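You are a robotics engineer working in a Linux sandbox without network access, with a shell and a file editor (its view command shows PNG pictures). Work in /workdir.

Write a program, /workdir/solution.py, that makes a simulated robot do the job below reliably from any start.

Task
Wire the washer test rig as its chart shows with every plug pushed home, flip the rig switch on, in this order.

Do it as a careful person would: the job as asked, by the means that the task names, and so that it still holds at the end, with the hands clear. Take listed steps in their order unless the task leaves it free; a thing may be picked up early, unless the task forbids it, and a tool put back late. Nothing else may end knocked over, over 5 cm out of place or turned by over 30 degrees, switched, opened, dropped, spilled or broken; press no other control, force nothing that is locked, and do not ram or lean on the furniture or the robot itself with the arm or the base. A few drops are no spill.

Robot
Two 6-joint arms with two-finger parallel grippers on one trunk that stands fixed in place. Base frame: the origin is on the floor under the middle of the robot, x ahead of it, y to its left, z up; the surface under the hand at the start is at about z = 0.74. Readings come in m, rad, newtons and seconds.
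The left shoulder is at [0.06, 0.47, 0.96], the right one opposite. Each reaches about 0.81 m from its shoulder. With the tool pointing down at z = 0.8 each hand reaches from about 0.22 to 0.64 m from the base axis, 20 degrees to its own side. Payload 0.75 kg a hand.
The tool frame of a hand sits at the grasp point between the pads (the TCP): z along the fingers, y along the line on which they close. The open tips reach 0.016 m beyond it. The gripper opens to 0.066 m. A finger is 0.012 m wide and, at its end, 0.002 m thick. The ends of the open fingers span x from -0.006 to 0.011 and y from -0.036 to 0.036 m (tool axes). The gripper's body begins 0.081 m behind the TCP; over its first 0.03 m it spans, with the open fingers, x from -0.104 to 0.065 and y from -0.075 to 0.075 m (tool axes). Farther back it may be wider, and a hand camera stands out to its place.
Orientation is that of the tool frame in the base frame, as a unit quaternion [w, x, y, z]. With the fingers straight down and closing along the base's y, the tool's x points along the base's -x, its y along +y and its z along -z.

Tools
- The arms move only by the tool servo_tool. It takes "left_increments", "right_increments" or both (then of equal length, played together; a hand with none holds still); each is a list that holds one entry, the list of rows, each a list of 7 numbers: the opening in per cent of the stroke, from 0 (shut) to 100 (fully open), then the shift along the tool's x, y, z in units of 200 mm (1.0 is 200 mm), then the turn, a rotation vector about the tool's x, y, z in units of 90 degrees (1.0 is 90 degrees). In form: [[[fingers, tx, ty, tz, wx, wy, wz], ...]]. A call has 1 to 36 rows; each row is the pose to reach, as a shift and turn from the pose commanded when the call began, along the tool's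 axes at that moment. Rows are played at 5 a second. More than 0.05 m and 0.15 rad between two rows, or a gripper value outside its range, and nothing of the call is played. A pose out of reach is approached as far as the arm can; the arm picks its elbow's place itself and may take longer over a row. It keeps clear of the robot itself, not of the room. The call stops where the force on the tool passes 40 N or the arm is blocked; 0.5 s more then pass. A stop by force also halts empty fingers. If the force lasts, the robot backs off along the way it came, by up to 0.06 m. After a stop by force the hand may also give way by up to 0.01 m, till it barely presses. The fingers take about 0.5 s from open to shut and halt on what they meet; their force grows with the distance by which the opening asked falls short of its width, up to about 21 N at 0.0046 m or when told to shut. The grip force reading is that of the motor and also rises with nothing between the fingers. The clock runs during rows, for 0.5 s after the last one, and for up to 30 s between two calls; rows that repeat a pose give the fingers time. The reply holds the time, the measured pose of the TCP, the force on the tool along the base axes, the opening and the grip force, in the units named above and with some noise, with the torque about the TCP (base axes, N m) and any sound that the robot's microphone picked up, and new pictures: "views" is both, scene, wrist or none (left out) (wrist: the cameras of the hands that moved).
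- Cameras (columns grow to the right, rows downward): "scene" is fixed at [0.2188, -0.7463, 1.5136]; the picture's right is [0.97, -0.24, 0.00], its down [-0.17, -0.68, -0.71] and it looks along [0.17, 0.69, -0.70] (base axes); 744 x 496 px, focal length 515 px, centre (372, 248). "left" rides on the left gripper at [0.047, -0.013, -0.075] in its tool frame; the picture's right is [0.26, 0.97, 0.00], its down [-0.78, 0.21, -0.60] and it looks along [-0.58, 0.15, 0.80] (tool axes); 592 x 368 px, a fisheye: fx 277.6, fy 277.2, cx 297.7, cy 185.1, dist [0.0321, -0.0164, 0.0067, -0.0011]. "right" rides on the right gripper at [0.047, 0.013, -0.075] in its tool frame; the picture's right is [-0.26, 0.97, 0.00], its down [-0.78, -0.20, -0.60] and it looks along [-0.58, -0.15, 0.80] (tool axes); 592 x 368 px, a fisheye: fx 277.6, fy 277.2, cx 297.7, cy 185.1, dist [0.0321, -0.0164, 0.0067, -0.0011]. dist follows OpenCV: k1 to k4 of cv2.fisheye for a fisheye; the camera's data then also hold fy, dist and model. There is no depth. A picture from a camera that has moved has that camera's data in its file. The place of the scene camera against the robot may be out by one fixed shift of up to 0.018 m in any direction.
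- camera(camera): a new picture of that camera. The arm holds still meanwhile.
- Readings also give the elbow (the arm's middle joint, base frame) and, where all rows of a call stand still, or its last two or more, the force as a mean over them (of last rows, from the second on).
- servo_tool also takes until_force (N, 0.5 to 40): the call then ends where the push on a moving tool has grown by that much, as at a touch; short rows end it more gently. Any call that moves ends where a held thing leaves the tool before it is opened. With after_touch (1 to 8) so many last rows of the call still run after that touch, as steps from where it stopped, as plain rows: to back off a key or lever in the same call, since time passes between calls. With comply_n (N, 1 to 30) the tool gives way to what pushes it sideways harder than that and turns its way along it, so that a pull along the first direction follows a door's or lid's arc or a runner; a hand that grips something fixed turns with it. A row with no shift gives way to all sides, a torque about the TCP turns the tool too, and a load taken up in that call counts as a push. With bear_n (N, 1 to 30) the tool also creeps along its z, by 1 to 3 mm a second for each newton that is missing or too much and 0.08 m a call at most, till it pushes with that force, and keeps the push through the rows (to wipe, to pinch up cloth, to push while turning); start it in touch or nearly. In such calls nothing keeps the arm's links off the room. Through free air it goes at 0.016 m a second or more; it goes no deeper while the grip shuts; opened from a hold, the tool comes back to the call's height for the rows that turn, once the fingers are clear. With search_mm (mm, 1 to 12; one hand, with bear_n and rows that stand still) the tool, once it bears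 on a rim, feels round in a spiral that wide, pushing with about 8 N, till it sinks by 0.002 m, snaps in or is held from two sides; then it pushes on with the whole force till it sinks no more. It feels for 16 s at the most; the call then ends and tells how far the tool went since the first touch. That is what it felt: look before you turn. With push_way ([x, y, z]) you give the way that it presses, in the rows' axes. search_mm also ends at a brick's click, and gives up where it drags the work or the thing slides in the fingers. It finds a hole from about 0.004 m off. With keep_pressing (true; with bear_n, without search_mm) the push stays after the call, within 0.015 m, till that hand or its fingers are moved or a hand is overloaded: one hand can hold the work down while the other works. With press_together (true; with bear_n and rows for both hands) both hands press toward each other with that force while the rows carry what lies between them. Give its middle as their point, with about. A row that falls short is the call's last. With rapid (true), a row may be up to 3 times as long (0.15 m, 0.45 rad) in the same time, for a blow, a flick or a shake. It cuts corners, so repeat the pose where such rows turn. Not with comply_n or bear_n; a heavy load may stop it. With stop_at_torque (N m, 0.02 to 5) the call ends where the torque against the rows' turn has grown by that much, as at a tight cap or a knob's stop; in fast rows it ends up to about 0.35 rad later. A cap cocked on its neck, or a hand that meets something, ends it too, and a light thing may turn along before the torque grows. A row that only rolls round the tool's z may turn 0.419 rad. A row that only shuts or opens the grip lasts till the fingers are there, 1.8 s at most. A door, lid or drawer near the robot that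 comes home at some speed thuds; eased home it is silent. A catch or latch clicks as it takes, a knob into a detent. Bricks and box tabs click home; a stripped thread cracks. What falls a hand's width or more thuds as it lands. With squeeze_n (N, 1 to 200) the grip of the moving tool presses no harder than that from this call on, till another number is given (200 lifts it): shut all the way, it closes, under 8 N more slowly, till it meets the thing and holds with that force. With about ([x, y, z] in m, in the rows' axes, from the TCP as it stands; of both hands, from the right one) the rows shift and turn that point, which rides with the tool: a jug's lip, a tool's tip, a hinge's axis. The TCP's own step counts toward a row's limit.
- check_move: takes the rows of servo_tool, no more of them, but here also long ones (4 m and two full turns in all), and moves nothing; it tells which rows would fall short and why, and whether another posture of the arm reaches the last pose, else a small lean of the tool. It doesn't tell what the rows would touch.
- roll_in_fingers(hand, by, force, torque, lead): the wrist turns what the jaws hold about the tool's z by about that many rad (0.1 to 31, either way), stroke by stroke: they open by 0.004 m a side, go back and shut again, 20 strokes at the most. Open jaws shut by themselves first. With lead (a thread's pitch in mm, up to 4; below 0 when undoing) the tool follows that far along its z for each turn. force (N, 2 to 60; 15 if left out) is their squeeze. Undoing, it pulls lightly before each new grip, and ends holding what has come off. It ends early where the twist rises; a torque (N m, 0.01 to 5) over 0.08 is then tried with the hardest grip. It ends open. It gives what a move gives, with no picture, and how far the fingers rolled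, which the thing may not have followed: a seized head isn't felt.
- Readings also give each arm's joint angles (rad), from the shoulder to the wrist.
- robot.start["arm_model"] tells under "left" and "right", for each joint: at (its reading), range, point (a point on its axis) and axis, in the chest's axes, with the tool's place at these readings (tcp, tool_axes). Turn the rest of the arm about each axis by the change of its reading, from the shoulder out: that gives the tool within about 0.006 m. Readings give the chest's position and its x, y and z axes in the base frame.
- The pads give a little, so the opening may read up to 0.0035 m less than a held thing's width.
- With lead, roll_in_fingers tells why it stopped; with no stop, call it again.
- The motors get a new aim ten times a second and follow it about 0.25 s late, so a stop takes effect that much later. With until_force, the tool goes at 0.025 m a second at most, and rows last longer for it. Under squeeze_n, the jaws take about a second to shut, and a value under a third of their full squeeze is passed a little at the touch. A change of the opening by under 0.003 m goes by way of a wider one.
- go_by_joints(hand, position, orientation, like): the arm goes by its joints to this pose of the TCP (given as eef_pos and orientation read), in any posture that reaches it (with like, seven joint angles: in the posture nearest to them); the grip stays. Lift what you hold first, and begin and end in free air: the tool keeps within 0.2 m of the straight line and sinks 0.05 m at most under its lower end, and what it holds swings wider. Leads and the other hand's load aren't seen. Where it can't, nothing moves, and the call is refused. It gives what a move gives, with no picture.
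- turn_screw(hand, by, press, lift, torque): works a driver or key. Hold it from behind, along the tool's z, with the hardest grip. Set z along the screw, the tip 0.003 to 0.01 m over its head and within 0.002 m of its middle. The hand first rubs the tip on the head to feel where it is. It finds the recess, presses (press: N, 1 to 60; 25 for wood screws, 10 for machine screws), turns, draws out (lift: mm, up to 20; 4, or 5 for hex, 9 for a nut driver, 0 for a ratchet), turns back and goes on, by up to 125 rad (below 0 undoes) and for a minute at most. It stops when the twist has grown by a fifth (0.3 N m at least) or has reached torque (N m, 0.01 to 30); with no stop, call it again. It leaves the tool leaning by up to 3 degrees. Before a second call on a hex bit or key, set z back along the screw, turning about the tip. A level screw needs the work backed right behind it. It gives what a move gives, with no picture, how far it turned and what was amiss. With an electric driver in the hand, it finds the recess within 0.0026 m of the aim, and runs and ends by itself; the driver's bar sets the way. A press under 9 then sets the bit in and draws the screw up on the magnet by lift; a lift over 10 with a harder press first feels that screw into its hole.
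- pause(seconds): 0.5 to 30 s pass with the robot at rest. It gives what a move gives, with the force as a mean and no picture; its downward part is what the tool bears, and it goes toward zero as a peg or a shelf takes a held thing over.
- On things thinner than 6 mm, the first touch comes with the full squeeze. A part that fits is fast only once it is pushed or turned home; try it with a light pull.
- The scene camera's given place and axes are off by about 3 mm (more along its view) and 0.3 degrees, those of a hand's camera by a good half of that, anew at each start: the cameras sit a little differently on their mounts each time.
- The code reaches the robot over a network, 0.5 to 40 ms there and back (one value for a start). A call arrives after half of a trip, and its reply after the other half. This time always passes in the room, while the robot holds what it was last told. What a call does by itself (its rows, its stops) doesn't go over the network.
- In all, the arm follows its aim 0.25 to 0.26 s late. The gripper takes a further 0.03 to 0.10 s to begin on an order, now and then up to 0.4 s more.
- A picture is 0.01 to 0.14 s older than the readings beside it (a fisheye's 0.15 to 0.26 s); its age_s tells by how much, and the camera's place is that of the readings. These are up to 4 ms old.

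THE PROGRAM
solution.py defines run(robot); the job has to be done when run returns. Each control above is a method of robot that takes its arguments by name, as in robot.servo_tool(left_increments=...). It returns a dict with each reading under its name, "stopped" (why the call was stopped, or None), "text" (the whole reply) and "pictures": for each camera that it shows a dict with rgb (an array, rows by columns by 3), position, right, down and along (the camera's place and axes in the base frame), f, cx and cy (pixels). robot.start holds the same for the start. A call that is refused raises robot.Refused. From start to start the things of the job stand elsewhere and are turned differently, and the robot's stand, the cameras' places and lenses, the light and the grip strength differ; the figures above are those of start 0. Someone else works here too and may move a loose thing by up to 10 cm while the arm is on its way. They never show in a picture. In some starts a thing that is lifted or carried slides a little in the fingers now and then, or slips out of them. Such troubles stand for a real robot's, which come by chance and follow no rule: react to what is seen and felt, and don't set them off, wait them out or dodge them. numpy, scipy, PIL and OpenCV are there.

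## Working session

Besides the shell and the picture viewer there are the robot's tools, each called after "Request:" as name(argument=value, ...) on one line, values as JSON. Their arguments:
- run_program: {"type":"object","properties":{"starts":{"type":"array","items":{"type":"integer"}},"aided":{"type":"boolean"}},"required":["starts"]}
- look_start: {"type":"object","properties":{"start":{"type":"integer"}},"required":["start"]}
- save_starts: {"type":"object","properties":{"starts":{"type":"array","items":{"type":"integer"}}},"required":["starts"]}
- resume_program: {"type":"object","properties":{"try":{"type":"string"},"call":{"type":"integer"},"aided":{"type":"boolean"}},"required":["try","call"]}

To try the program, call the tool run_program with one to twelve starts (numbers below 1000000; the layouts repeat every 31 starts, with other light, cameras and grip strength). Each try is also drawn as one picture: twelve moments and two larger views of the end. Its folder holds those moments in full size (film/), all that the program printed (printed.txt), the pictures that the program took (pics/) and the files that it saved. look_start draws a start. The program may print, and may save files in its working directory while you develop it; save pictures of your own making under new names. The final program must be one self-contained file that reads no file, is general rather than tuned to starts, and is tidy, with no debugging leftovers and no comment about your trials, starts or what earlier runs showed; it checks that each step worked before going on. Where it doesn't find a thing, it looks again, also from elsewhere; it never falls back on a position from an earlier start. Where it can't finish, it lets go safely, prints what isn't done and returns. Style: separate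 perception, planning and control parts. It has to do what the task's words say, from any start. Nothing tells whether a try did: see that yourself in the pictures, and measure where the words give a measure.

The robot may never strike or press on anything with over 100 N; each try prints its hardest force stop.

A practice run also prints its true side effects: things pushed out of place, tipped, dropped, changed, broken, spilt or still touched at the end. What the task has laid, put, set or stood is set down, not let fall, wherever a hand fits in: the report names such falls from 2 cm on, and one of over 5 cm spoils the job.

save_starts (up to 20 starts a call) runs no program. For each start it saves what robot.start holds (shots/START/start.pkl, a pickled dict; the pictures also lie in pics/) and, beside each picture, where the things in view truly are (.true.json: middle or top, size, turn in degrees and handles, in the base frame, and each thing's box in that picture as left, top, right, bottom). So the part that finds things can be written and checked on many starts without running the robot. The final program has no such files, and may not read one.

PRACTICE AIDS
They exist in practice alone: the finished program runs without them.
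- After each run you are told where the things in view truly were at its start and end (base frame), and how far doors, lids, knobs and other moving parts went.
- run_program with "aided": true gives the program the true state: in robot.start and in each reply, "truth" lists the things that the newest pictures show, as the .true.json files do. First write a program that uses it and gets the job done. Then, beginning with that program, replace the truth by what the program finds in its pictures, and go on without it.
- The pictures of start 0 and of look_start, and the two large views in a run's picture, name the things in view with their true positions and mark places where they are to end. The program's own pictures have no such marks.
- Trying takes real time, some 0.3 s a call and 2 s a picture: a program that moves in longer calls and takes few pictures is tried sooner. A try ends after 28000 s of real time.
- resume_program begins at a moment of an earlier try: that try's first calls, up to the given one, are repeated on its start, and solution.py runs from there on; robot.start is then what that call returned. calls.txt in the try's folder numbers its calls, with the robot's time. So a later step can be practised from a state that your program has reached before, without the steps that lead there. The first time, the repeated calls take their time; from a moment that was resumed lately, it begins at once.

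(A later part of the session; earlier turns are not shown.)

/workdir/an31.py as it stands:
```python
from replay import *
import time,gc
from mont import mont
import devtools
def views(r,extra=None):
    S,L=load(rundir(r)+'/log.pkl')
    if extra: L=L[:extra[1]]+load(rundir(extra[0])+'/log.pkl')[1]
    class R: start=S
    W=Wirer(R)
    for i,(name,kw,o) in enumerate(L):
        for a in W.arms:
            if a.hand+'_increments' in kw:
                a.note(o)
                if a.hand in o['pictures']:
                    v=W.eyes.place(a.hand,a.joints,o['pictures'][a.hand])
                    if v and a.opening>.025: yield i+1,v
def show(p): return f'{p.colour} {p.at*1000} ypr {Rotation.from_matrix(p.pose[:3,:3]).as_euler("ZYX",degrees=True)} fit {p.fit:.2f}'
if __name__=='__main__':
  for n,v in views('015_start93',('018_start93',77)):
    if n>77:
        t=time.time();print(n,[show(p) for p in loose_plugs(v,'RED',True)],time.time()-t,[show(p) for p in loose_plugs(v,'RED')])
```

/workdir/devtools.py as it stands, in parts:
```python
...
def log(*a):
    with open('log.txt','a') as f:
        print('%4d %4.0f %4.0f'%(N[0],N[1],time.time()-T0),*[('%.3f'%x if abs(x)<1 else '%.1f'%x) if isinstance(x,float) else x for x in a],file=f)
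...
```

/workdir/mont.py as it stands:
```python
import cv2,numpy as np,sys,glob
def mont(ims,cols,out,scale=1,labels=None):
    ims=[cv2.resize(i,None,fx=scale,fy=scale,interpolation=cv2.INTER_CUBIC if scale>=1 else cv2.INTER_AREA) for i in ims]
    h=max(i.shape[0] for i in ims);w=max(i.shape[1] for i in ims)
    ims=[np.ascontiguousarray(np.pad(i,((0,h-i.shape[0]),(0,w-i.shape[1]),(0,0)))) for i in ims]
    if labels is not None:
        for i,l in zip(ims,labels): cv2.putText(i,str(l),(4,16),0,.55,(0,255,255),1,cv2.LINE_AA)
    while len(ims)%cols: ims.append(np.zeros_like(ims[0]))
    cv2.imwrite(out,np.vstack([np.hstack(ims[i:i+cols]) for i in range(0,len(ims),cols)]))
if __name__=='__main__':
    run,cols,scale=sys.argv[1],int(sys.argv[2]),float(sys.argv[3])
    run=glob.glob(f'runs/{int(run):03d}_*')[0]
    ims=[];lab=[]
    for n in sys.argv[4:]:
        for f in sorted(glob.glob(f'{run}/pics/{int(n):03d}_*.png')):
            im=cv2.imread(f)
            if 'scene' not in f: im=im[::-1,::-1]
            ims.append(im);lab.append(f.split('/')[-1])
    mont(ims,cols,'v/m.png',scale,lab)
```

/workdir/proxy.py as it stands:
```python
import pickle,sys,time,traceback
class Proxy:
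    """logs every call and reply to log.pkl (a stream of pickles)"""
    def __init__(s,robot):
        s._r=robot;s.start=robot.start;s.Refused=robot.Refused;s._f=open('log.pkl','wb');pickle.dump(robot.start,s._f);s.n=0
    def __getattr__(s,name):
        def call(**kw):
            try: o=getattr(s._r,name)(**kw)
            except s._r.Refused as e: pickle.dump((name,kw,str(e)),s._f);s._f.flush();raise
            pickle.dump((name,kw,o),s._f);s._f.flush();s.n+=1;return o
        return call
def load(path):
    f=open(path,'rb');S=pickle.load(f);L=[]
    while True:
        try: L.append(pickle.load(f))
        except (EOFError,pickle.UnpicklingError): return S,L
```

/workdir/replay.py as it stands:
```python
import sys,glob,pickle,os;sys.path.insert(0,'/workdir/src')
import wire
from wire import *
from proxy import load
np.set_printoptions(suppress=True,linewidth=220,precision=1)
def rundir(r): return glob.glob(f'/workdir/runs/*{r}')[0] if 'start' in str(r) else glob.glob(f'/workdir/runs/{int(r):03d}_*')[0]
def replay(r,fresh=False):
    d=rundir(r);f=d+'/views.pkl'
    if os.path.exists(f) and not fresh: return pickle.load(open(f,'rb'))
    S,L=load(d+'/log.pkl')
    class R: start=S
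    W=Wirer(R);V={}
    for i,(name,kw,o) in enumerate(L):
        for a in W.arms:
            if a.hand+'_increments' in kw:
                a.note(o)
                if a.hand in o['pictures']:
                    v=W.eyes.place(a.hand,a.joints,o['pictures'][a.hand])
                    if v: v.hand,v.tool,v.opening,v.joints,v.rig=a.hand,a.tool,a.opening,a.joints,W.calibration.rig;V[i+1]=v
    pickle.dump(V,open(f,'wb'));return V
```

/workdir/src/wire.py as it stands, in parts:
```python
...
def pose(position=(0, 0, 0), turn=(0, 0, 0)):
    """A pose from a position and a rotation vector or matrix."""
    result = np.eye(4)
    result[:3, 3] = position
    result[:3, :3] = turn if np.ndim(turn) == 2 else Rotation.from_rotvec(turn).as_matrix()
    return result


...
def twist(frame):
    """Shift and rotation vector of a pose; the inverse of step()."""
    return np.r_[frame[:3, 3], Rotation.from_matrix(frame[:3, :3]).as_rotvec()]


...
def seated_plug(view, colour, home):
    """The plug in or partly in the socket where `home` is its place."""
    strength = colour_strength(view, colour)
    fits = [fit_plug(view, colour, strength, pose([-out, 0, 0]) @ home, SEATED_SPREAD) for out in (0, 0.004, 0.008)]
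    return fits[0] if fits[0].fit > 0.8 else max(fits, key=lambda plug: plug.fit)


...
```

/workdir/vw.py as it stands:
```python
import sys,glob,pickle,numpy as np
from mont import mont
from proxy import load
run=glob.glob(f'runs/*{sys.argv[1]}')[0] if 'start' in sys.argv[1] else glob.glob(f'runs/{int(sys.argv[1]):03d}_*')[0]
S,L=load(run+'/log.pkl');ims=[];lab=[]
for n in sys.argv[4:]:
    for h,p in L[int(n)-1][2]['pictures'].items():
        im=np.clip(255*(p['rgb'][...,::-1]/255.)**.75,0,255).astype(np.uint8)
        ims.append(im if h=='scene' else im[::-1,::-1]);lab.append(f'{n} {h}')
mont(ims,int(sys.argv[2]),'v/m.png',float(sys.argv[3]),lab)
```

Request:
run_program(starts=[129,131,132,133,135,136,139,140,141,142,180,181])

```text
start 129: the program ran to its end; ended at 422 s after 243 calls; force stops 0; side effects: none; picture: runs/037_start129/film.png
truly, at the start (base frame, m): blue lead middle [0.249, 0.285, 0.743]; blue plug middle [0.382, 0.088, 0.748], turned -89.0 degrees; blue plug middle [0.372, 0.488, 0.748], turned -89.0 degrees; green lead middle [0.325, 0.269, 0.743]; green plug middle [0.428, 0.127, 0.748], turned -88.0 degrees; green plug middle [0.419, 0.417, 0.748], turned -88.0 degrees; red lead middle [0.282, 0.297, 0.744]; red plug middle [0.36, 0.214, 0.748], turned -84.0 degrees; red plug middle [0.342, 0.393, 0.748], turned -84.0 degrees; yellow lead middle [0.261, -0.097, 0.745]; yellow plug middle [0.329, -0.007, 0.748], turned -90.0 degrees; yellow plug middle [0.331, -0.187, 0.748], turned -90.0 degrees; orange lead middle [0.294, -0.212, 0.743]; orange plug middle [0.37, -0.054, 0.748], turned -81.0 degrees; orange plug middle [0.414, -0.34, 0.748], turned -84.0 degrees; purple lead middle [0.215, -0.17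, 0.715]
truly, at the end (base frame, m): blue lead middle [0.328, 0.305, 0.754]; blue plug middle [0.476, 0.16, 0.786], turned -90.0 degrees; blue plug middle [0.475, 0.445, 0.786], turned -89.0 degrees; green lead middle [0.385, 0.188, 0.766]; green plug middle [0.476, 0.028, 0.786], turned -91.0 degrees; green plug middle [0.476, 0.345, 0.786], turned -90.0 degrees; red lead middle [0.398, 0.181, 0.772]; red plug middle [0.476, 0.116, 0.786], turned -90.0 degrees; red plug middle [0.476, 0.245, 0.786], turned -90.0 degrees; yellow lead middle [0.395, -0.104, 0.77]; yellow plug middle [0.476, -0.059, 0.786], turned -91.0 degrees; yellow plug middle [0.475, -0.145, 0.786], turned -90.0 degrees; orange lead middle [0.368, -0.129, 0.76]; orange plug middle [0.476, -0.015, 0.786], turned -90.0 degrees; orange plug middle [0.477, -0.245, 0.786], turned -90.0 degrees; purple lead middle [0.349, -0.134, 0.755]
Done: every plug is home and the rig is switched on.

start 131: the program ran to its end; ended at 400 s after 221 calls; force stops 0; side effects: none; picture: runs/037_start131/film.png
truly, at the start (base frame, m): blue lead middle [0.269, 0.186, 0.743]; blue plug middle [0.387, -0.02, 0.748], turned -93.0 degrees; blue plug middle [0.407, 0.379, 0.748], turned -93.0 degrees; green lead middle [0.283, 0.177, 0.743]; green plug middle [0.4, 0.046, 0.748], turned -82.0 degrees; green plug middle [0.361, 0.334, 0.748], turned -82.0 degrees; red lead middle [0.342, 0.19, 0.743]; red plug middle [0.399, 0.092, 0.748], turned -97.0 degrees; red plug middle [0.423, 0.271, 0.748], turned -97.0 degrees; yellow lead middle [0.325, -0.284, 0.743]; yellow plug middle [0.391, -0.192, 0.748], turned -88.0 degrees; yellow plug middle [0.397, -0.372, 0.748], turned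 -88.0 degrees; orange lead middle [0.279, -0.276, 0.743]; orange plug middle [0.382, -0.132, 0.748], turned -94.0 degrees; orange plug middle [0.367, -0.426, 0.748], turned -92.0 degrees; purple lead middle [0.236, -0.306, 0.728]
truly, at the end (base frame, m): blue lead middle [0.33, 0.195, 0.754]; blue plug middle [0.476, 0.06, 0.786], turned -90.0 degrees; blue plug middle [0.476, 0.345, 0.786], turned -90.0 degrees; green lead middle [0.385, 0.086, 0.766]; green plug middle [0.476, -0.072, 0.786], turned -90.0 degrees; green plug middle [0.476, 0.245, 0.786], turned -89.0 degrees; red lead middle [0.398, 0.081, 0.774]; red plug middle [0.476, 0.016, 0.786], turned -90.0 degrees; red plug middle [0.476, 0.145, 0.786], turned -90.0 degrees; yellow lead middle [0.396, -0.202, 0.771]; yellow plug middle [0.476, -0.16, 0.786], turned -91.0 degrees; yellow plug middle [0.476, -0.245, 0.786], turned -90.0 degrees; orange lead middle [0.369, -0.23, 0.76]; orange plug middle [0.476, -0.116, 0.786], turned -90.0 degrees; purple lead middle [0.351, -0.231, 0.755]; purple plug middle [0.476, -0.028, 0.786], turned -90.0 degrees
Done: every plug is home and the rig is switched on.

start 132: the program ran to its end; ended at 403 s after 217 calls; force stops 0; side effects: none; picture: runs/037_start132/film.png
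truly, at the start (base frame, m): blue lead middle [0.306, 0.178, 0.743]; blue plug middle [0.421, -0.026, 0.748], turned -93.0 degrees; blue plug middle [0.434, 0.373, 0.748], turned -91.0 degrees; green lead middle [0.286, 0.18, 0.744]; green plug middle [0.377, 0.035, 0.748], turned -90.0 degrees; green plug middle [0.395, 0.323, 0.748], turned -88.0 degrees; red lead middle [0.338, 0.184, 0.743]; red plug middle [0.394, 0.085, 0.748], turned -98.0 degrees; red plug middle [0.418, 0.264, 0.748], turned -98.0 degrees; yellow lead middle [0.317, -0.259, 0.745]; yellow plug middle [0.419, -0.206, 0.748], turned -115.0 degrees; yellow plug middle [0.336, -0.375, 0.748], turned -121.0 degrees; orange lead middle [0.316, -0.271, 0.743]; orange plug middle [0.408, -0.123, 0.748], turned -87.0 degrees; orange plug middle [0.421, -0.412, 0.748], turned -87.0 degrees; purple lead middle [0.294, -0.285, 0.743]
truly, at the end (base frame, m): blue lead middle [0.365, 0.203, 0.756]; blue plug middle [0.475, 0.06, 0.786], turned -90.0 degrees; blue plug middle [0.476, 0.345, 0.786], turned -90.0 degrees; green lead middle [0.385, 0.089, 0.764]; green plug middle [0.475, -0.072, 0.786], turned -90.0 degrees; green plug middle [0.476, 0.245, 0.786], turned -90.0 degrees; red lead middle [0.398, 0.08, 0.772]; red plug middle [0.476, 0.016, 0.786], turned -90.0 degrees; red plug middle [0.475, 0.145, 0.786], turned -90.0 degrees; yellow lead middle [0.396, -0.203, 0.77]; yellow plug middle [0.476, -0.16, 0.786], turned -90.0 degrees; yellow plug middle [0.476, -0.245, 0.786], turned -90.0 degrees; orange lead middle [0.368, -0.229, 0.76]; orange plug middle [0.476, -0.116, 0.786], turned -90.0 degrees; orange plug middle [0.476, -0.345, 0.786], turned -90.0 degrees; purple lead middle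 [0.352, -0.238, 0.754]
Done: every plug is home and the rig is switched on.

start 133: the program ran to its end; ended at 435 s after 236 calls; force stops 0; side effects: none; picture: runs/037_start133/film.png
truly, at the start (base frame, m): blue lead middle [0.342, 0.135, 0.743]; blue plug middle [0.462, -0.077, 0.748], turned -96.0 degrees; blue plug middle [0.468, 0.323, 0.748], turned -91.0 degrees; green lead middle [0.312, 0.093, 0.743]; green plug middle [0.448, -0.027, 0.748], turned -81.0 degrees; green plug middle [0.376, 0.255, 0.748], turned -77.0 degrees; red lead middle [0.396, 0.134, 0.743]; red plug middle [0.479, 0.057, 0.748], turned -80.0 degrees; red plug middle [0.449, 0.235, 0.748], turned -80.0 degrees; yellow lead middle [0.389, -0.34, 0.743]; yellow plug middle [0.454, -0.248, 0.748], turned -87.0 degrees; yellow plug middle [0.462, -0.427, 0.748], turned -87.0 degrees; orange lead middle [0.315, -0.334, 0.745]; orange plug middle [0.415, -0.194, 0.748], turned -92.0 degrees; orange plug middle [0.415, -0.477, 0.748], turned -90.0 degrees; purple lead middle [0.328, -0.316, 0.743]
truly, at the end (base frame, m): blue lead middle [0.381, 0.151, 0.754]; blue plug middle [0.526, 0.01, 0.786], turned -90.0 degrees; blue plug middle [0.526, 0.295, 0.786], turned -90.0 degrees; green lead middle [0.435, 0.036, 0.768]; green plug middle [0.526, -0.122, 0.786], turned -90.0 degrees; green plug middle [0.526, 0.195, 0.786], turned -90.0 degrees; red lead middle [0.448, 0.031, 0.773]; red plug middle [0.526, -0.034, 0.786], turned -90.0 degrees; red plug middle [0.526, 0.095, 0.786], turned -90.0 degrees; yellow lead middle [0.444, -0.252, 0.776]; yellow plug middle [0.526, -0.21, 0.786], turned -90.0 degrees; yellow plug middle [0.526, -0.295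, 0.786], turned -90.0 degrees; orange lead middle [0.418, -0.281, 0.759]; orange plug middle [0.526, -0.166, 0.786], turned -90.0 degrees; orange plug middle [0.526, -0.395, 0.786], turned -90.0 degrees; purple lead middle [0.405, -0.28, 0.755]
Setback: the YELLOW plug didn't go into F.
Setback: the GREEN plug didn't go into D.
Done: every plug is home and the rig is switched on.

start 135: the program ran to its end; ended at 432 s after 246 calls; force stops 0; side effects: none; picture: runs/037_start135/film.png
truly, at the start (base frame, m): blue lead middle [0.286, 0.168, 0.743]; blue plug middle [0.432, -0.02, 0.748], turned -85.0 degrees; blue plug middle [0.395, 0.379, 0.748], turned -85.0 degrees; green lead middle [0.219, 0.158, 0.735]; green plug middle [0.326, 0.021, 0.748], turned -85.0 degrees; green plug middle [0.305, 0.31, 0.748], turned -86.0 degrees; red lead middle [0.322, 0.155, 0.743]; red plug middle [0.395, 0.068, 0.748], turned -88.0 degrees; red plug middle [0.388, 0.247, 0.748], turned -88.0 degrees; yellow lead middle [0.279, -0.256, 0.744]; yellow plug middle [0.342, -0.162, 0.748], turned -87.0 degrees; yellow plug middle [0.354, -0.342, 0.748], turned -87.0 degrees; orange lead middle [0.328, -0.287, 0.744]; orange plug middle [0.43, -0.156, 0.748], turned -89.0 degrees; orange plug middle [0.434, -0.446, 0.748], turned -89.0 degrees; purple lead middle [0.285, -0.303, 0.743]
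truly, at the end (base frame, m): blue lead middle [0.334, 0.182, 0.754]; blue plug middle [0.476, 0.06, 0.786], turned -90.0 degrees; blue plug middle [0.476, 0.345, 0.786], turned -90.0 degrees; green lead middle [0.383, 0.085, 0.767]; green plug middle [0.475, -0.072, 0.786], turned -90.0 degrees; green plug middle [0.475, 0.245, 0.786], turned -90.0 degrees; red lead middle [0.399, 0.08, 0.769]; red plug middle [0.475, 0.016, 0.785], turned -90.0 degrees; red plug middle [0.475, 0.145, 0.786], turned -90.0 degrees; yellow lead middle [0.397, -0.21, 0.767]; yellow plug middle [0.475, -0.161, 0.786], turned -88.0 degrees; yellow plug middle [0.476, -0.245, 0.786], turned -90.0 degrees; orange lead middle [0.364, -0.214, 0.76]; orange plug middle [0.475, -0.116, 0.786], turned -90.0 degrees; orange plug middle [0.476, -0.345, 0.786], turned -90.0 degrees; purple lead middle [0.349, -0.232, 0.754]
Done: every plug is home and the rig is switched on.

start 136: the program ran to its end; ended at 411 s after 227 calls; force stops 0; side effects: none; picture: runs/037_start136/film.png
truly, at the start (base frame, m): blue lead middle [0.256, 0.301, 0.712]; blue plug middle [0.371, 0.1, 0.749], turned -94.0 degrees; blue plug middle [0.38, 0.498, 0.748], turned -88.0 degrees; green lead middle [0.379, 0.337, 0.743]; green plug middle [0.476, 0.192, 0.748], turned -89.0 degrees; green plug middle [0.47, 0.482, 0.748], turned -91.0 degrees; red lead middle [0.358, 0.328, 0.745]; red plug middle [0.401, 0.225, 0.748], turned -103.0 degrees; red plug middle [0.449, 0.393, 0.748], turned -107.0 degrees; yellow lead middle [0.398, -0.123, 0.743]; yellow plug middle [0.466, -0.032, 0.748], turned -90.0 degrees; yellow plug middle [0.468, -0.212, 0.748], turned -90.0 degrees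; orange lead middle [0.336, -0.123, 0.743]; orange plug middle [0.424, 0.029, 0.748], turned -87.0 degrees; orange plug middle [0.443, -0.261, 0.748], turned -86.0 degrees; purple lead middle [0.327, -0.119, 0.743]
truly, at the end (base frame, m): blue lead middle [0.377, 0.344, 0.753]; blue plug middle [0.526, 0.21, 0.786], turned -90.0 degrees; blue plug middle [0.526, 0.495, 0.786], turned -90.0 degrees; green lead middle [0.438, 0.238, 0.762]; green plug middle [0.526, 0.078, 0.786], turned -90.0 degrees; green plug middle [0.525, 0.395, 0.786], turned -91.0 degrees; red lead middle [0.448, 0.23, 0.772]; red plug middle [0.526, 0.166, 0.786], turned -90.0 degrees; red plug middle [0.526, 0.295, 0.786], turned -90.0 degrees; yellow lead middle [0.446, -0.053, 0.769]; yellow plug middle [0.526, -0.01, 0.786], turned -90.0 degrees; yellow plug middle [0.526, -0.095, 0.786], turned -90.0 degrees; orange lead middle [0.417, -0.079, 0.76]; orange plug middle [0.525, 0.034, 0.786], turned -90.0 degrees; orange plug middle [0.525, -0.195, 0.786], turned -90.0 degrees; purple lead middle [0.401, -0.084, 0.753]
Done: every plug is home and the rig is switched on.

start 139: the program ran to its end; ended at 378 s after 214 calls; force stops 0; side effects: none; picture: runs/037_start139/film.png
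truly, at the start (base frame, m): blue lead middle [0.278, 0.175, 0.726]; blue plug middle [0.429, -0.007, 0.748], turned -87.0 degrees; blue plug middle [0.381, 0.39, 0.748], turned -82.0 degrees; green lead middle [0.289, 0.192, 0.743]; green plug middle [0.382, 0.043, 0.748], turned -92.0 degrees; green plug middle [0.393, 0.333, 0.748], turned -92.0 degrees; red lead middle [0.378, 0.22, 0.743]; red plug middle [0.407, 0.11, 0.748], turned -113.0 degrees; red plug middle [0.476, 0.276, 0.748], turned -113.0 degrees; yellow lead middle [0.364, -0.322, 0.743]; yellow plug middle [0.378, -0.21, 0.748], turned -59.0 degrees; yellow plug middle [0.47, -0.365, 0.748], turned -59.0 degrees; orange lead middle [0.317, -0.297, 0.744]; orange plug middle [0.399, -0.142, 0.748], turned -82.0 degrees; orange plug middle [0.436, -0.43, 0.748], turned -84.0 degrees; purple lead middle [0.34, -0.272, 0.743]
truly, at the end (base frame, m): blue lead middle [0.379, 0.196, 0.754]; blue plug middle [0.526, 0.06, 0.786], turned -90.0 degrees; blue plug middle [0.526, 0.345, 0.786], turned -90.0 degrees; green lead middle [0.434, 0.086, 0.768]; green plug middle [0.526, -0.072, 0.786], turned -90.0 degrees; green plug middle [0.526, 0.245, 0.786], turned -90.0 degrees; red lead middle [0.448, 0.08, 0.773]; red plug middle [0.525, 0.016, 0.786], turned -89.0 degrees; red plug middle [0.526, 0.145, 0.786], turned -90.0 degrees; yellow lead middle [0.445, -0.203, 0.772]; yellow plug middle [0.526, -0.16, 0.786], turned -90.0 degrees; yellow plug middle [0.526, -0.245, 0.787], turned -90.0 degrees; orange lead middle [0.417, -0.232, 0.761]; orange plug middle [0.526, -0.116, 0.786], turned -90.0 degrees; orange plug middle [0.525, -0.345, 0.787], turned -90.0 degrees; purple lead middle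 [0.405, -0.239, 0.755]
Done: every plug is home and the rig is switched on.

start 140: the program ran to its end; ended at 392 s after 209 calls; force stops 0; side effects: none; picture: runs/037_start140/film.png
truly, at the start (base frame, m): blue lead middle [0.297, 0.288, 0.742]; blue plug middle [0.4, 0.075, 0.748], turned -97.0 degrees; blue plug middle [0.447, 0.472, 0.748], turned -97.0 degrees; green lead middle [0.325, 0.263, 0.743]; green plug middle [0.429, 0.121, 0.748], turned -88.0 degrees; green plug middle [0.419, 0.411, 0.748], turned -88.0 degrees; red lead middle [0.373, 0.267, 0.743]; red plug middle [0.454, 0.187, 0.748], turned -82.0 degrees; red plug middle [0.429, 0.365, 0.748], turned -82.0 degrees; yellow lead middle [0.356, -0.18, 0.743]; yellow plug middle [0.45, -0.117, 0.748], turned -110.0 degrees; yellow plug middle [0.392, -0.288, 0.748], turned -109.0 degrees; orange lead middle [0.336, -0.204, 0.743]; orange plug middle [0.411, -0.044, 0.748], turned -80.0 degrees; orange plug middle [0.461, -0.33, 0.748], turned -81.0 degrees; purple lead middle [0.294, -0.221, 0.742]
truly, at the end (base frame, m): blue lead middle [0.376, 0.298, 0.755]; blue plug middle [0.525, 0.16, 0.786], turned -89.0 degrees; blue plug middle [0.526, 0.445, 0.786], turned -90.0 degrees; green lead middle [0.439, 0.188, 0.76]; green plug middle [0.525, 0.028, 0.786], turned -90.0 degrees; green plug middle [0.526, 0.345, 0.786], turned -90.0 degrees; red lead middle [0.449, 0.181, 0.771]; red plug middle [0.525, 0.116, 0.786], turned -90.0 degrees; red plug middle [0.526, 0.245, 0.786], turned -90.0 degrees; yellow lead middle [0.446, -0.1, 0.766]; yellow plug middle [0.526, -0.06, 0.786], turned -90.0 degrees; yellow plug middle [0.525, -0.145, 0.786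], turned -90.0 degrees; orange lead middle [0.428, -0.141, 0.761]; orange plug middle [0.526, -0.016, 0.786], turned -90.0 degrees; orange plug middle [0.526, -0.245, 0.785], turned -90.0 degrees; purple lead middle [0.401, -0.14, 0.754]
Done: every plug is home and the rig is switched on.

start 141: the program ran to its end; ended at 420 s after 233 calls; force stops 0; side effects: none; picture: runs/037_start141/film.png
truly, at the start (base frame, m): blue lead middle [0.266, 0.225, 0.715]; blue plug middle [0.378, 0.02, 0.748], turned -95.0 degrees; blue plug middle [0.395, 0.419, 0.748], turned -90.0 degrees; green lead middle [0.295, 0.204, 0.743]; green plug middle [0.417, 0.078, 0.748], turned -80.0 degrees; green plug middle [0.368, 0.364, 0.748], turned -80.0 degrees; red lead middle [0.403, 0.204, 0.743]; red plug middle [0.479, 0.12, 0.748], turned -85.0 degrees; red plug middle [0.464, 0.3, 0.748], turned -85.0 degrees; yellow lead middle [0.338, -0.238, 0.745]; yellow plug middle [0.41, -0.153, 0.748], turned -93.0 degrees; yellow plug middle [0.408, -0.313, 0.748], turned -79.0 degrees; orange lead middle [0.338, -0.257, 0.746]; orange plug middle [0.401, -0.098, 0.748], turned -77.0 degrees; orange plug middle [0.47, -0.376, 0.748], turned -79.0 degrees; purple lead middle [0.361, -0.281, 0.743]
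truly, at the end (base frame, m): blue lead middle [0.376, 0.251, 0.755]; blue plug middle [0.525, 0.11, 0.786], turned -90.0 degrees; blue plug middle [0.526, 0.395, 0.787], turned -90.0 degrees; green lead middle [0.44, 0.137, 0.758]; green plug middle [0.525, -0.021, 0.786], turned -90.0 degrees; green plug middle [0.526, 0.295, 0.786], turned -90.0 degrees; red lead middle [0.449, 0.131, 0.771]; red plug middle [0.526, 0.066, 0.786], turned -90.0 degrees; red plug middle [0.526, 0.195, 0.786], turned -90.0 degrees; yellow lead middle [0.447, -0.151, 0.766]; yellow plug middle [0.526, -0.109, 0.786], turned -90.0 degrees; yellow plug middle [0.526, -0.195, 0.786], turned -90.0 degrees; orange lead middle [0.429, -0.194, 0.761]; orange plug middle [0.525, -0.066, 0.786], turned -90.0 degrees; orange plug middle [0.527, -0.295, 0.786], turned -90.0 degrees; purple lead middle [0.402, -0.194, 0.753]
Done: every plug is home and the rig is switched on.

start 142: the program ran to its end; ended at 427 s after 239 calls; force stops 0; side effects: none; picture: runs/037_start142/film.png
truly, at the start (base frame, m): blue lead middle [0.272, 0.177, 0.743]; blue plug middle [0.4, -0.022, 0.748], turned -90.0 degrees; blue plug middle [0.398, 0.378, 0.748], turned -90.0 degrees; green lead middle [0.28, 0.19, 0.743]; green plug middle [0.368, 0.039, 0.748], turned -95.0 degrees; green plug middle [0.391, 0.327, 0.748], turned -90.0 degrees; red lead middle [0.306, 0.173, 0.743]; red plug middle [0.379, 0.093, 0.748], turned -80.0 degrees; red plug middle [0.37, 0.273, 0.748], turned -80.0 degrees; yellow lead middle [0.303, -0.273, 0.745]; yellow plug middle [0.403, -0.23, 0.748], turned -122.0 degrees; yellow plug middle [0.327, -0.381, 0.748], turned -113.0 degrees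; orange lead middle [0.299, -0.301, 0.743]; orange plug middle [0.355, -0.136, 0.748], turned -74.0 degrees; orange plug middle [0.431, -0.416, 0.748], turned -74.0 degrees; purple lead middle [0.245, -0.303, 0.742]
truly, at the end (base frame, m): blue lead middle [0.33, 0.195, 0.754]; blue plug middle [0.476, 0.06, 0.786], turned -90.0 degrees; blue plug middle [0.476, 0.345, 0.786], turned -91.0 degrees; green lead middle [0.385, 0.086, 0.767]; green plug middle [0.476, -0.072, 0.786], turned -90.0 degrees; green plug middle [0.476, 0.245, 0.786], turned -90.0 degrees; red lead middle [0.4, 0.081, 0.769]; red plug middle [0.476, 0.016, 0.785], turned -90.0 degrees; red plug middle [0.476, 0.145, 0.786], turned -90.0 degrees; yellow lead middle [0.396, -0.203, 0.771]; yellow plug middle [0.476, -0.16, 0.786], turned -90.0 degrees; yellow plug middle [0.476, -0.245, 0.786], turned -90.0 degrees; orange lead middle [0.37, -0.233, 0.76]; orange plug middle [0.476, -0.116, 0.786], turned -90.0 degrees; orange plug middle [0.476, -0.346, 0.786], turned -89.0 degrees; purple lead middle [0.348, -0.238, 0.755]
Setback: the fingers didn't get hold of the YELLOW plug.
Done: every plug is home and the rig is switched on.

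start 180: the program ran to its end; ended at 439 s after 245 calls; force stops 0; side effects: none; picture: runs/037_start180/film.png
truly, at the start (base frame, m): blue lead middle [0.284, 0.178, 0.743]; blue plug middle [0.417, -0.018, 0.748], turned -88.0 degrees; blue plug middle [0.406, 0.382, 0.748], turned -88.0 degrees; green lead middle [0.235, 0.147, 0.744]; green plug middle [0.338, 0.005, 0.748], turned -88.0 degrees; green plug middle [0.329, 0.295, 0.748], turned -88.0 degrees; red lead middle [0.335, 0.124, 0.743]; red plug middle [0.422, 0.051, 0.748], turned -77.0 degrees; red plug middle [0.383, 0.227, 0.748], turned -77.0 degrees; yellow lead middle [0.331, -0.291, 0.743]; yellow plug middle [0.379, -0.188, 0.748], turned -77.0 degrees; yellow plug middle [0.418, -0.364, 0.748], turned -77.0 degrees; orange lead middle [0.259, -0.29, 0.744]; orange plug middle [0.352, -0.141, 0.748], turned -87.0 degrees; orange plug middle [0.363, -0.431, 0.748], turned -88.0 degrees; purple lead middle [0.292, -0.306, 0.743]
truly, at the end (base frame, m): blue lead middle [0.346, 0.182, 0.755]; blue plug middle [0.476, 0.059, 0.786], turned -89.0 degrees; blue plug middle [0.476, 0.345, 0.786], turned -90.0 degrees; green lead middle [0.385, 0.087, 0.766]; green plug middle [0.476, -0.072, 0.786], turned -90.0 degrees; green plug middle [0.476, 0.245, 0.786], turned -90.0 degrees; red lead middle [0.406, 0.068, 0.775]; red plug middle [0.476, 0.016, 0.786], turned -90.0 degrees; red plug middle [0.476, 0.145, 0.786], turned -90.0 degrees; yellow lead middle [0.395, -0.202, 0.772]; yellow plug middle [0.475, -0.16, 0.786], turned -90.0 degrees; yellow plug middle [0.476, -0.245, 0.787], turned -90.0 degrees; orange lead middle [0.368, -0.228, 0.762];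 orange plug middle [0.476, -0.116, 0.786], turned -90.0 degrees; orange plug middle [0.476, -0.345, 0.786], turned -90.0 degrees; purple lead middle [0.353, -0.247, 0.754]
Setback: the BLUE lead had to be lifted off the GREEN plug.
Done: every plug is home and the rig is switched on.

start 181: the program ran to its end; ended at 399 s after 215 calls; force stops 1, the hardest at 40 N; side effects: none; picture: runs/037_start181/film.png
truly, at the start (base frame, m): blue lead middle [0.322, 0.326, 0.743]; blue plug middle [0.465, 0.138, 0.748], turned -85.0 degrees; blue plug middle [0.431, 0.537, 0.748], turned -85.0 degrees; green lead middle [0.293, 0.324, 0.744]; green plug middle [0.388, 0.166, 0.748], turned -98.0 degrees; green plug middle [0.395, 0.456, 0.748], turned -97.0 degrees; red lead middle [0.37, 0.383, 0.743]; red plug middle [0.395, 0.286, 0.748], turned -116.0 degrees; red plug middle [0.475, 0.449, 0.748], turned -116.0 degrees; yellow lead middle [0.361, -0.118, 0.745]; yellow plug middle [0.443, -0.048, 0.748], turned -107.0 degrees; yellow plug middle [0.414, -0.221, 0.748], turned -104.0 degrees; orange lead middle [0.355, -0.149, 0.745]; orange plug middle [0.441, 0.006, 0.748], turned -82.0 degrees; orange plug middle [0.462, -0.281, 0.748], turned -81.0 degrees; purple lead middle [0.347, -0.128, 0.743]
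truly, at the end (base frame, m): blue lead middle [0.421, 0.299, 0.759]; blue plug middle [0.524, 0.208, 0.786], turned -84.0 degrees; blue plug middle [0.526, 0.495, 0.786], turned -90.0 degrees; green lead middle [0.435, 0.239, 0.764]; green plug middle [0.526, 0.078, 0.786], turned -89.0 degrees; green plug middle [0.526, 0.395, 0.786], turned -90.0 degrees; red lead middle [0.452, 0.21, 0.777]; red plug middle [0.526, 0.166, 0.786], turned -90.0 degrees; red plug middle [0.526, 0.295, 0.786], turned -90.0 degrees; yellow lead middle [0.447, -0.054, 0.766]; yellow plug middle [0.525, -0.01, 0.786], turned -90.0 degrees; yellow plug middle [0.526, -0.095, 0.786], turned -90.0 degrees; orange lead middle [0.429, -0.081, 0.762]; orange plug middle [0.526, 0.034, 0.786], turned -90.0 degrees; orange plug middle [0.526, -0.195, 0.786], turned -90.0 degrees; purple lead middle [0.416, -0.072, 0.754]
Done: every plug is home and the rig is switched on.
```

```bash
cd /workdir; cp -r src src_v6; python3 summ.py 37 | grep -v "| stroke \["
```

```text
== runs/037_start129  242  417  670 
  31 ORANGE E | down [-2.7 -1.4 -1.3] [-4.4 -6.4  4.1]
  37 ORANGE E | feed [ 3.1  0.9 -0.2] [-13.1 -14.    3. ]
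  45 ORANGE E | seated E 0.863 [-2.   0.4  1.8 46.7 14.1  4.5]
  55 YELLOW F | on top 0.138
  58 YELLOW F | pinch ORANGE 0.300 [0.5 2.1 0.7]
 128 RED B | held 0.769 [ -0.5  -0.1   0.1 -12.4 127.1  -1.2] marks 8
 174 BLUE DRAIN PUMP | plan left 5.1 15 0.004 -24 [-14. 395.  46.]
 181 BLUE DRAIN PUMP | held 0.877 [  7.7   0.2  -0.3   6.2 -87.2  -3.6] marks 3
 193 PURPLE C | down [ 0.3 -2.3  2.1] [0.1 0.7 3. ]
  max push 28 near 37 snaps 12
== runs/037_start131  220  396  650 
   4  | chart 6 5 -0.081
  54 BLUE A | down [1.8 2.6 0.7] [-4.8 10.6  3.5]
 135 ORANGE E | feed [ 3.7  0.4 -0.5] [-11.2 -10.4   3.1]
  max push 33 near 32 snaps 12
== runs/037_start132  216  400  674 
   4  | chart 0 0 0.000
  53 YELLOW LEVEL SWITCH | on top 0.078
  56 YELLOW LEVEL SWITCH | pinch ORANGE 0.000 [ 1.   0.  -0.2]
 104 ORANGE HEAT SENSOR | held 0.806 [  5.1  -0.7  -0.8   1.    5.3 -13.5] marks 4
  max push 28 near 27 snaps 12
== runs/037_start133  235  432  737 
  32 YELLOW F | held 0.817 [   3.    -0.9   -5.6   -6.8 -514.    -4.7] marks 5
  37 YELLOW F | TROUBLE the YELLOW plug didn't go into F
  70 BLUE A | seated A 0.951 [-2.4  0.4  1.5  8.  11.1  3.1]
  93 GREEN D | held 0.759 [   0.5    0.    -3.6    7.9 -242.5  -10.1] marks 4
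  98 GREEN D | TROUBLE the GREEN plug didn't go into D
  max push 28 near 29 snaps 12
== runs/037_start135  245  429  732 
   4  | chart 0 0 0.000
  29 YELLOW F | STOPPED stopped in row 4 (right hand): the held thing left the tool; the commanded pose is now the measured one
  36 YELLOW F | on top 0.924
  39 YELLOW F | pinch ORANGE 0.000 [ 0.4  0.2 -0.6]
  max push 33 near 34 snaps 12
== runs/037_start136  226  407  668 
  19 YELLOW F | on top 0.106
  22 YELLOW F | pinch ORANGE 0.000 [0.2 0.2 1.9]
  25 YELLOW F | down [-1.5 -2.1 -4.1] [-7.8 -9.4  2.3]
  97 RED B | stroke moved the plug
 140 BLUE DRAIN PUMP | plan left 5.3 15 0.004 -24 [-14. 395.  46.]
 145 BLUE DRAIN PUMP | held 0.911 [  6.5   0.6   0.6   4.  -20.4  16.2] marks 3
  max push 34 near 29 snaps 12
== runs/037_start139  213  375  651 
  max push 31 near 30 snaps 12
== runs/037_start140  208  388  639 
   4  | chart 6 5 -0.084
 135 BLUE A | seen [-147.6    8.5    9.1] -11.5 fit 0.724 up 1.000 marks 6
 135 BLUE A | stroke moved the plug
 196 PURPLE MOTOR | inspect D 0.868 [-3.1 -0.1  1.1 28.2  5.5  2. ]
  max push 30 near 27 snaps 12
== runs/037_start141  232  416  683 
  30 GREEN D | seated D 0.904 [-2.   0.5  0.6 -2.2 -3.2 -2.4]
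  84 BLUE DRAIN PUMP | held 0.833 [ 4.3  0.5  0.8  1.3 -6.3 20.9] marks 3
 126 PURPLE C | plan right 4.9 45 0.004 0 [-14.  22.  46.]
 131 PURPLE C | held 0.574 [-1.6  0.1  0.6  3.1 13.4 -4.9] marks 7
 139 PURPLE C | seated C 0.888 [ -2.3   0.3   0.5 -12.  -21.   -4.2]
 175 YELLOW F | on top 0.142
 178 YELLOW F | pinch ORANGE 0.200 [1.3 0.1 1.7]
 201 YELLOW LEVEL SWITCH | on top 0.107
 204 YELLOW LEVEL SWITCH | pinch ORANGE 18.8 [-0.  -0.9 -0.4]
 220 YELLOW LEVEL SWITCH | inspect E 0.967 [ -2.2   0.7   1.2  15.8 -18.1   4.3]
  max push 33 near 33 snaps 12
== runs/037_start142  238  424  685 
  51 YELLOW F | on top 0.064
  54 YELLOW F | pinch ORANGE 0.000 [1.7 0.4 4.7]
  57 YELLOW F | down [-0.8  2.8  2.5] [-5.4 -2.5  8.7]
  60 YELLOW F | TROUBLE the fingers didn't get hold of the YELLOW plug
 205 YELLOW LEVEL SWITCH | stroke moved the plug
  max push 29 near 32 snaps 12
== runs/037_start180  244  436  694 
 161 GREEN D | stroke moved the plug
 169 GREEN D | on top 0.222
 172 GREEN D | pinch BLUE 1.9 [-0.6  1.6  2.3]
 176 GREEN D | TROUBLE the BLUE lead had to be lifted off the GREEN plug
  max push 29 near 36 snaps 12
== runs/037_start181  214  395  722 
  67 YELLOW F | feed [-0.5  3.4 -1.7] [-26.4 -24.6   7.5]
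  68 YELLOW F | feed [-0.5  3.8 -2.6] [-28.6 -25.3   9. ]
 113 GREEN D | stroke moved the plug
 118 GREEN D | STOPPED stopped in row 1 (left hand): the force on the tool passed its limit at 40 N (the readings are from after the stop); the c
 121 GREEN D | held 0.782 [  0.8   0.4   0.2  13.6 130.8   5.1] marks 6
  max push 34 near 29 snaps 12
```

```bash
cd /workdir; sed -n '/wire GREEN D/,/seated D/p' runs/037_start181/log.txt | cut -c1-150; grep "inspect\|wire" runs/037_start181/log.txt | cut -c1-100; cat > pv.py <<'E'
import sys,subprocess
from proxy import load
r,a,b=sys.argv[1],int(sys.argv[2]),int(sys.argv[3])
S,L=load(f'runs/{r}/log.pkl');n=[str(i+1) for i,l in enumerate(L) if l[2]['pictures'] and a<=i+1<=b]
subprocess.run(['python3','vw.py',r,sys.argv[4] if len(sys.argv)>4 else '3',sys.argv[5] if len(sys.argv)>5 else '0.8',*n,*sys.argv[6:]])
E
python3 pv.py 037_start181 107 131 3 0.9 200
```

```text
 106  207  388 wire GREEN D [-121.6   79.5    7.8] -25.5
 108  214  396   seen [-123.1   77.6    7.5] -9.7 fit 0.889 up 1.000 marks 14
 108  214  396   plan left 0.052 25 0 0 [-14. -22.  46.]
 109  216  401   seen [-122.6   77.7    8. ] -10.8 fit 0.904 up 0.999 marks 5
 109  216  401   liked [ 10.6 -17. ]
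 112  220  406   stroke [-131.1   91.5   19.1] [-123.8   69.3   19.1] [ 0.5 -0.1 -0.2] [-5.4  7.5  2.6]
 113  222  412   seen [-114.4   73.2    7.9] -7.8 fit 0.815 up 1.000 marks 5
 113  222  412   stroke moved the plug
 115  225  417   seen [-113.9   73.4    7.5] -7.0 fit 0.854 up 1.000 marks 4
 115  225  417   room [19.  1.]
 116  227  419    near [-0.1 -0.9  0.4]
 117  228  422   down [-0.8  1.2 -0.3] [-5.8  5.5  5.2]
 118  228  424 STOPPED stopped in row 1 (left hand): the force on the tool passed its limit at 40 N (the readings are from after the stop); the comman
 118  228  424   shut 19.5
 119  229  428   on top 0.007
 119  229  428   drawn out
 121  234  450   held 0.782 [  0.8   0.4   0.2  13.6 130.8   5.1] marks 6
 122  236  454    near [ 0.4 -0.3  0.4]
 123  237  459    feed [ 4.8 -1.  -0.4] [-14.8  12.7   5.7]
 124  238  462    push [ 7.4 -1.1 -0.2] [-20.8  15.5   4.9] True False
 125  239  464    push [ 8.2 -1.3 -0.5] [-23.5  16.5   6.5] True False
 126  240  465    push [ 8.7 -1.3 -0.5] [-20.1   9.9   4.4] True False
 127  241  468    push [11.4 -1.  -0.4] [-22.1  12.5   3. ] True True
 130  246  474   seated D 0.847 [-0.6 -1.   0.5  4.8 12.  20.1]
  13   44   69 wire BLUE A [-74.5  38.8   7.1] 4.0
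  29   73  116 wire PURPLE C [-63.6 -29.6   7.8] 3.5
  42   95  159 wire ORANGE E [-98.6 -94.6   8.2] 8.7
  58  122  226 wire YELLOW F [ -98.9 -146.9    8.9] -16.9
  77  158  295 wire YELLOW LEVEL SWITCH [-126.1 -315.4    7.5] -37.8
  92  184  348 wire ORANGE HEAT SENSOR [ -76.8 -378.     7.7] -16.2
 106  207  388 wire GREEN D [-121.6   79.5    7.8] -25.5
 130  246  474 wire RED B [-143.8  188.     7.2] -26.8
 144  269  515 wire RED DOOR LOCK [-63.4 350.8   7. ] -26.4
 157  292  557 wire GREEN INLET VALVE [-160.4  329.6    7.5] 49.7
 171  317  610 wire BLUE DRAIN PUMP [-110.6  426.9    7.2] 40.5
 184  339  648 wire PURPLE MOTOR [ -70.9 -422.7    8.5] -34.4
 199  365  691   inspect MOTOR 0.959 [ 0.9 -0.2 -0.8 -4.7  2.7 -7.4]
 199  365  691   inspect HEAT SENSOR 0.777 [ 1.2  0.1 -0.7  8.3 -3.2 -6.8]
 200  367  693   inspect LEVEL SWITCH 0.959 [ 0.3 -0.4 -0.4 -8.1 -6.   9.8]
 200  367  693   inspect F 0.872 [ -1.1  -0.2   0.6 -24.3   8.5   1.2]
 202  375  700   inspect E 0.765 [ -1.6  -0.    0.9  49.5 -24.4  -1.7]
 202  375  700   inspect D 0.910 [  0.1  -0.8   0.1  -5.1 -22.3 -15.9]
 202  375  700   inspect C 0.942 [-1.4 -0.8  1.2  0.8  2.3  7.7]
 203  376  702   inspect B 0.899 [-1.  -0.6  1.2 18.3  0.8 21.8]
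 203  376  703   inspect A 0.892 [ -1.7  -2.3   0.1 -16.8 -13.3  88.3]
 204  378  705   inspect DOOR LOCK 0.775 [  0.4  -0.6  -0.6 -14.2 -13.9  -5.1]
 204  378  705   inspect INLET VALVE 0.948 [ 0.7 -0.1 -0.6  7.  23.2  4.3]
 205  381  708   inspect DRAIN PUMP 0.969 [ 0.6 -0.1 -0.6 25.6 18.6  4.9]
```

View /workdir/v/m.png

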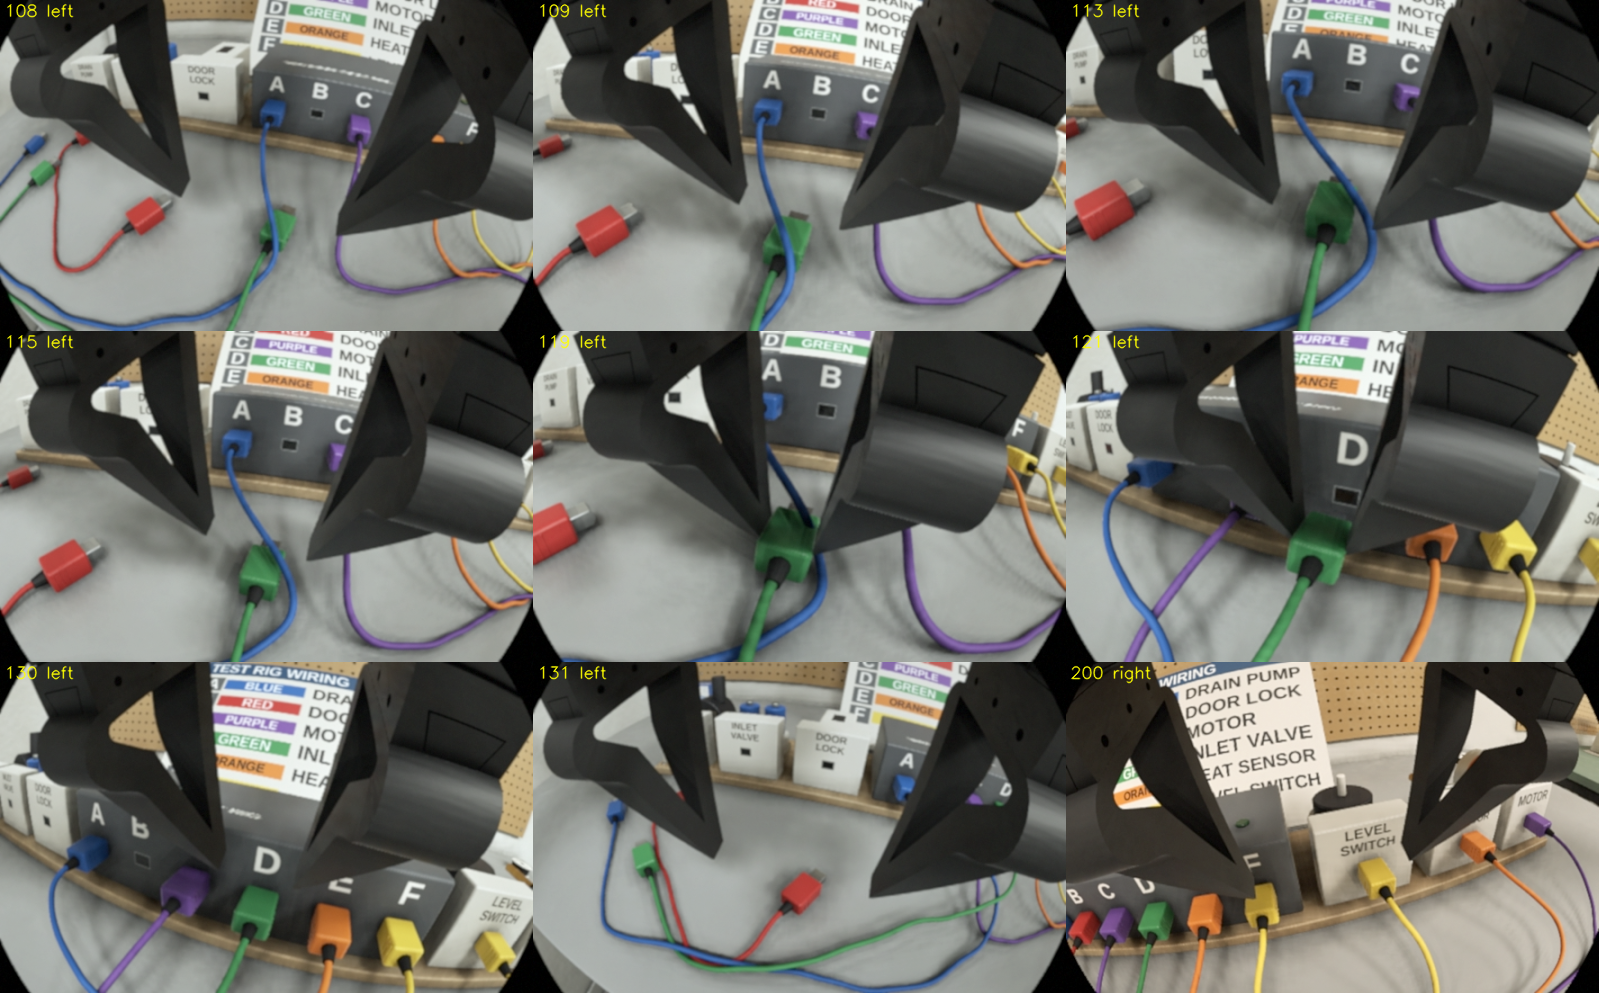

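```bash
cd /workdir; python3 - <<'E'
from proxy import load
import glob
for r in ('029_start150','030_start150','031_start150','037_start181'):
    S,L=load(f'runs/{r}/log.pkl')
    print(r,[(i+1,l.split(':')[1][:30]) for i,x in enumerate(L) for l in x[2]['text'].splitlines() if l.startswith('heard') and 'snap' not in l])
E
cat > an44.py <<'E'
from an31 import *
h=pose([-0.014,0.110,0.046])
for n,v in views('037_start181'):
    if n<28: continue
    if norm(v.pose[:3,3]-h[:3,3])<0.3:
        p=seated_plug(v,'BLUE',h)
        if p.fit>0.7: print(n,round(p.fit,2),twist(inv(h)@p.pose)*1000)
E
python3 an44.py; python3 pv.py 037_start181 170 215 3 0.9
```

```text
029_start150 []
030_start150 [(13, ' pop')]
031_start150 [(35, ' pop')]
037_start181 [(212, ' click')]
29 0.9 [  0.   -0.7   0.3 -17.6  11.7   1.7]
42 0.95 [-0.3 -0.6  0.5 20.2 26.1 -5.6]
58 0.93 [  0.4   0.4   0.1  -4.1  14.8 -26.8]
108 0.93 [-1.3 -0.8  1.  -8.9 -2.4 -4.7]
109 0.96 [-0.6 -0.7  0.8 -5.3 12.2  5.7]
113 0.96 [-0.5 -0.8  0.6 -3.1 18.3 -2.1]
115 0.96 [ -1.   -0.8   0.8 -26.4   4.7   0.4]
130 0.91 [ -0.5  -1.2  -0.6  13.  -28.2  57.4]
131 0.72 [ -4.   -1.9   1.1   7.1 -23.7  68.9]
132 0.94 [-5.5 -1.   1.6  0.8 13.7 96. ]
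144 0.83 [ -1.7  -2.4   0.  -20.9 -21.6  91.7]
157 0.88 [-3.6 -1.2  2.   3.3 22.  90.3]
202 0.91 [-0.6 -1.  -0.7  6.9 -6.9 61.4]
203 0.89 [ -1.7  -2.3   0.1 -16.8 -13.3  88.3]
204 0.92 [-3.6 -0.8  1.8 -2.  21.1 85.9]
214 0.82 [ -1.2  -1.   -0.8 -11.5 -33.3  28.2]
```

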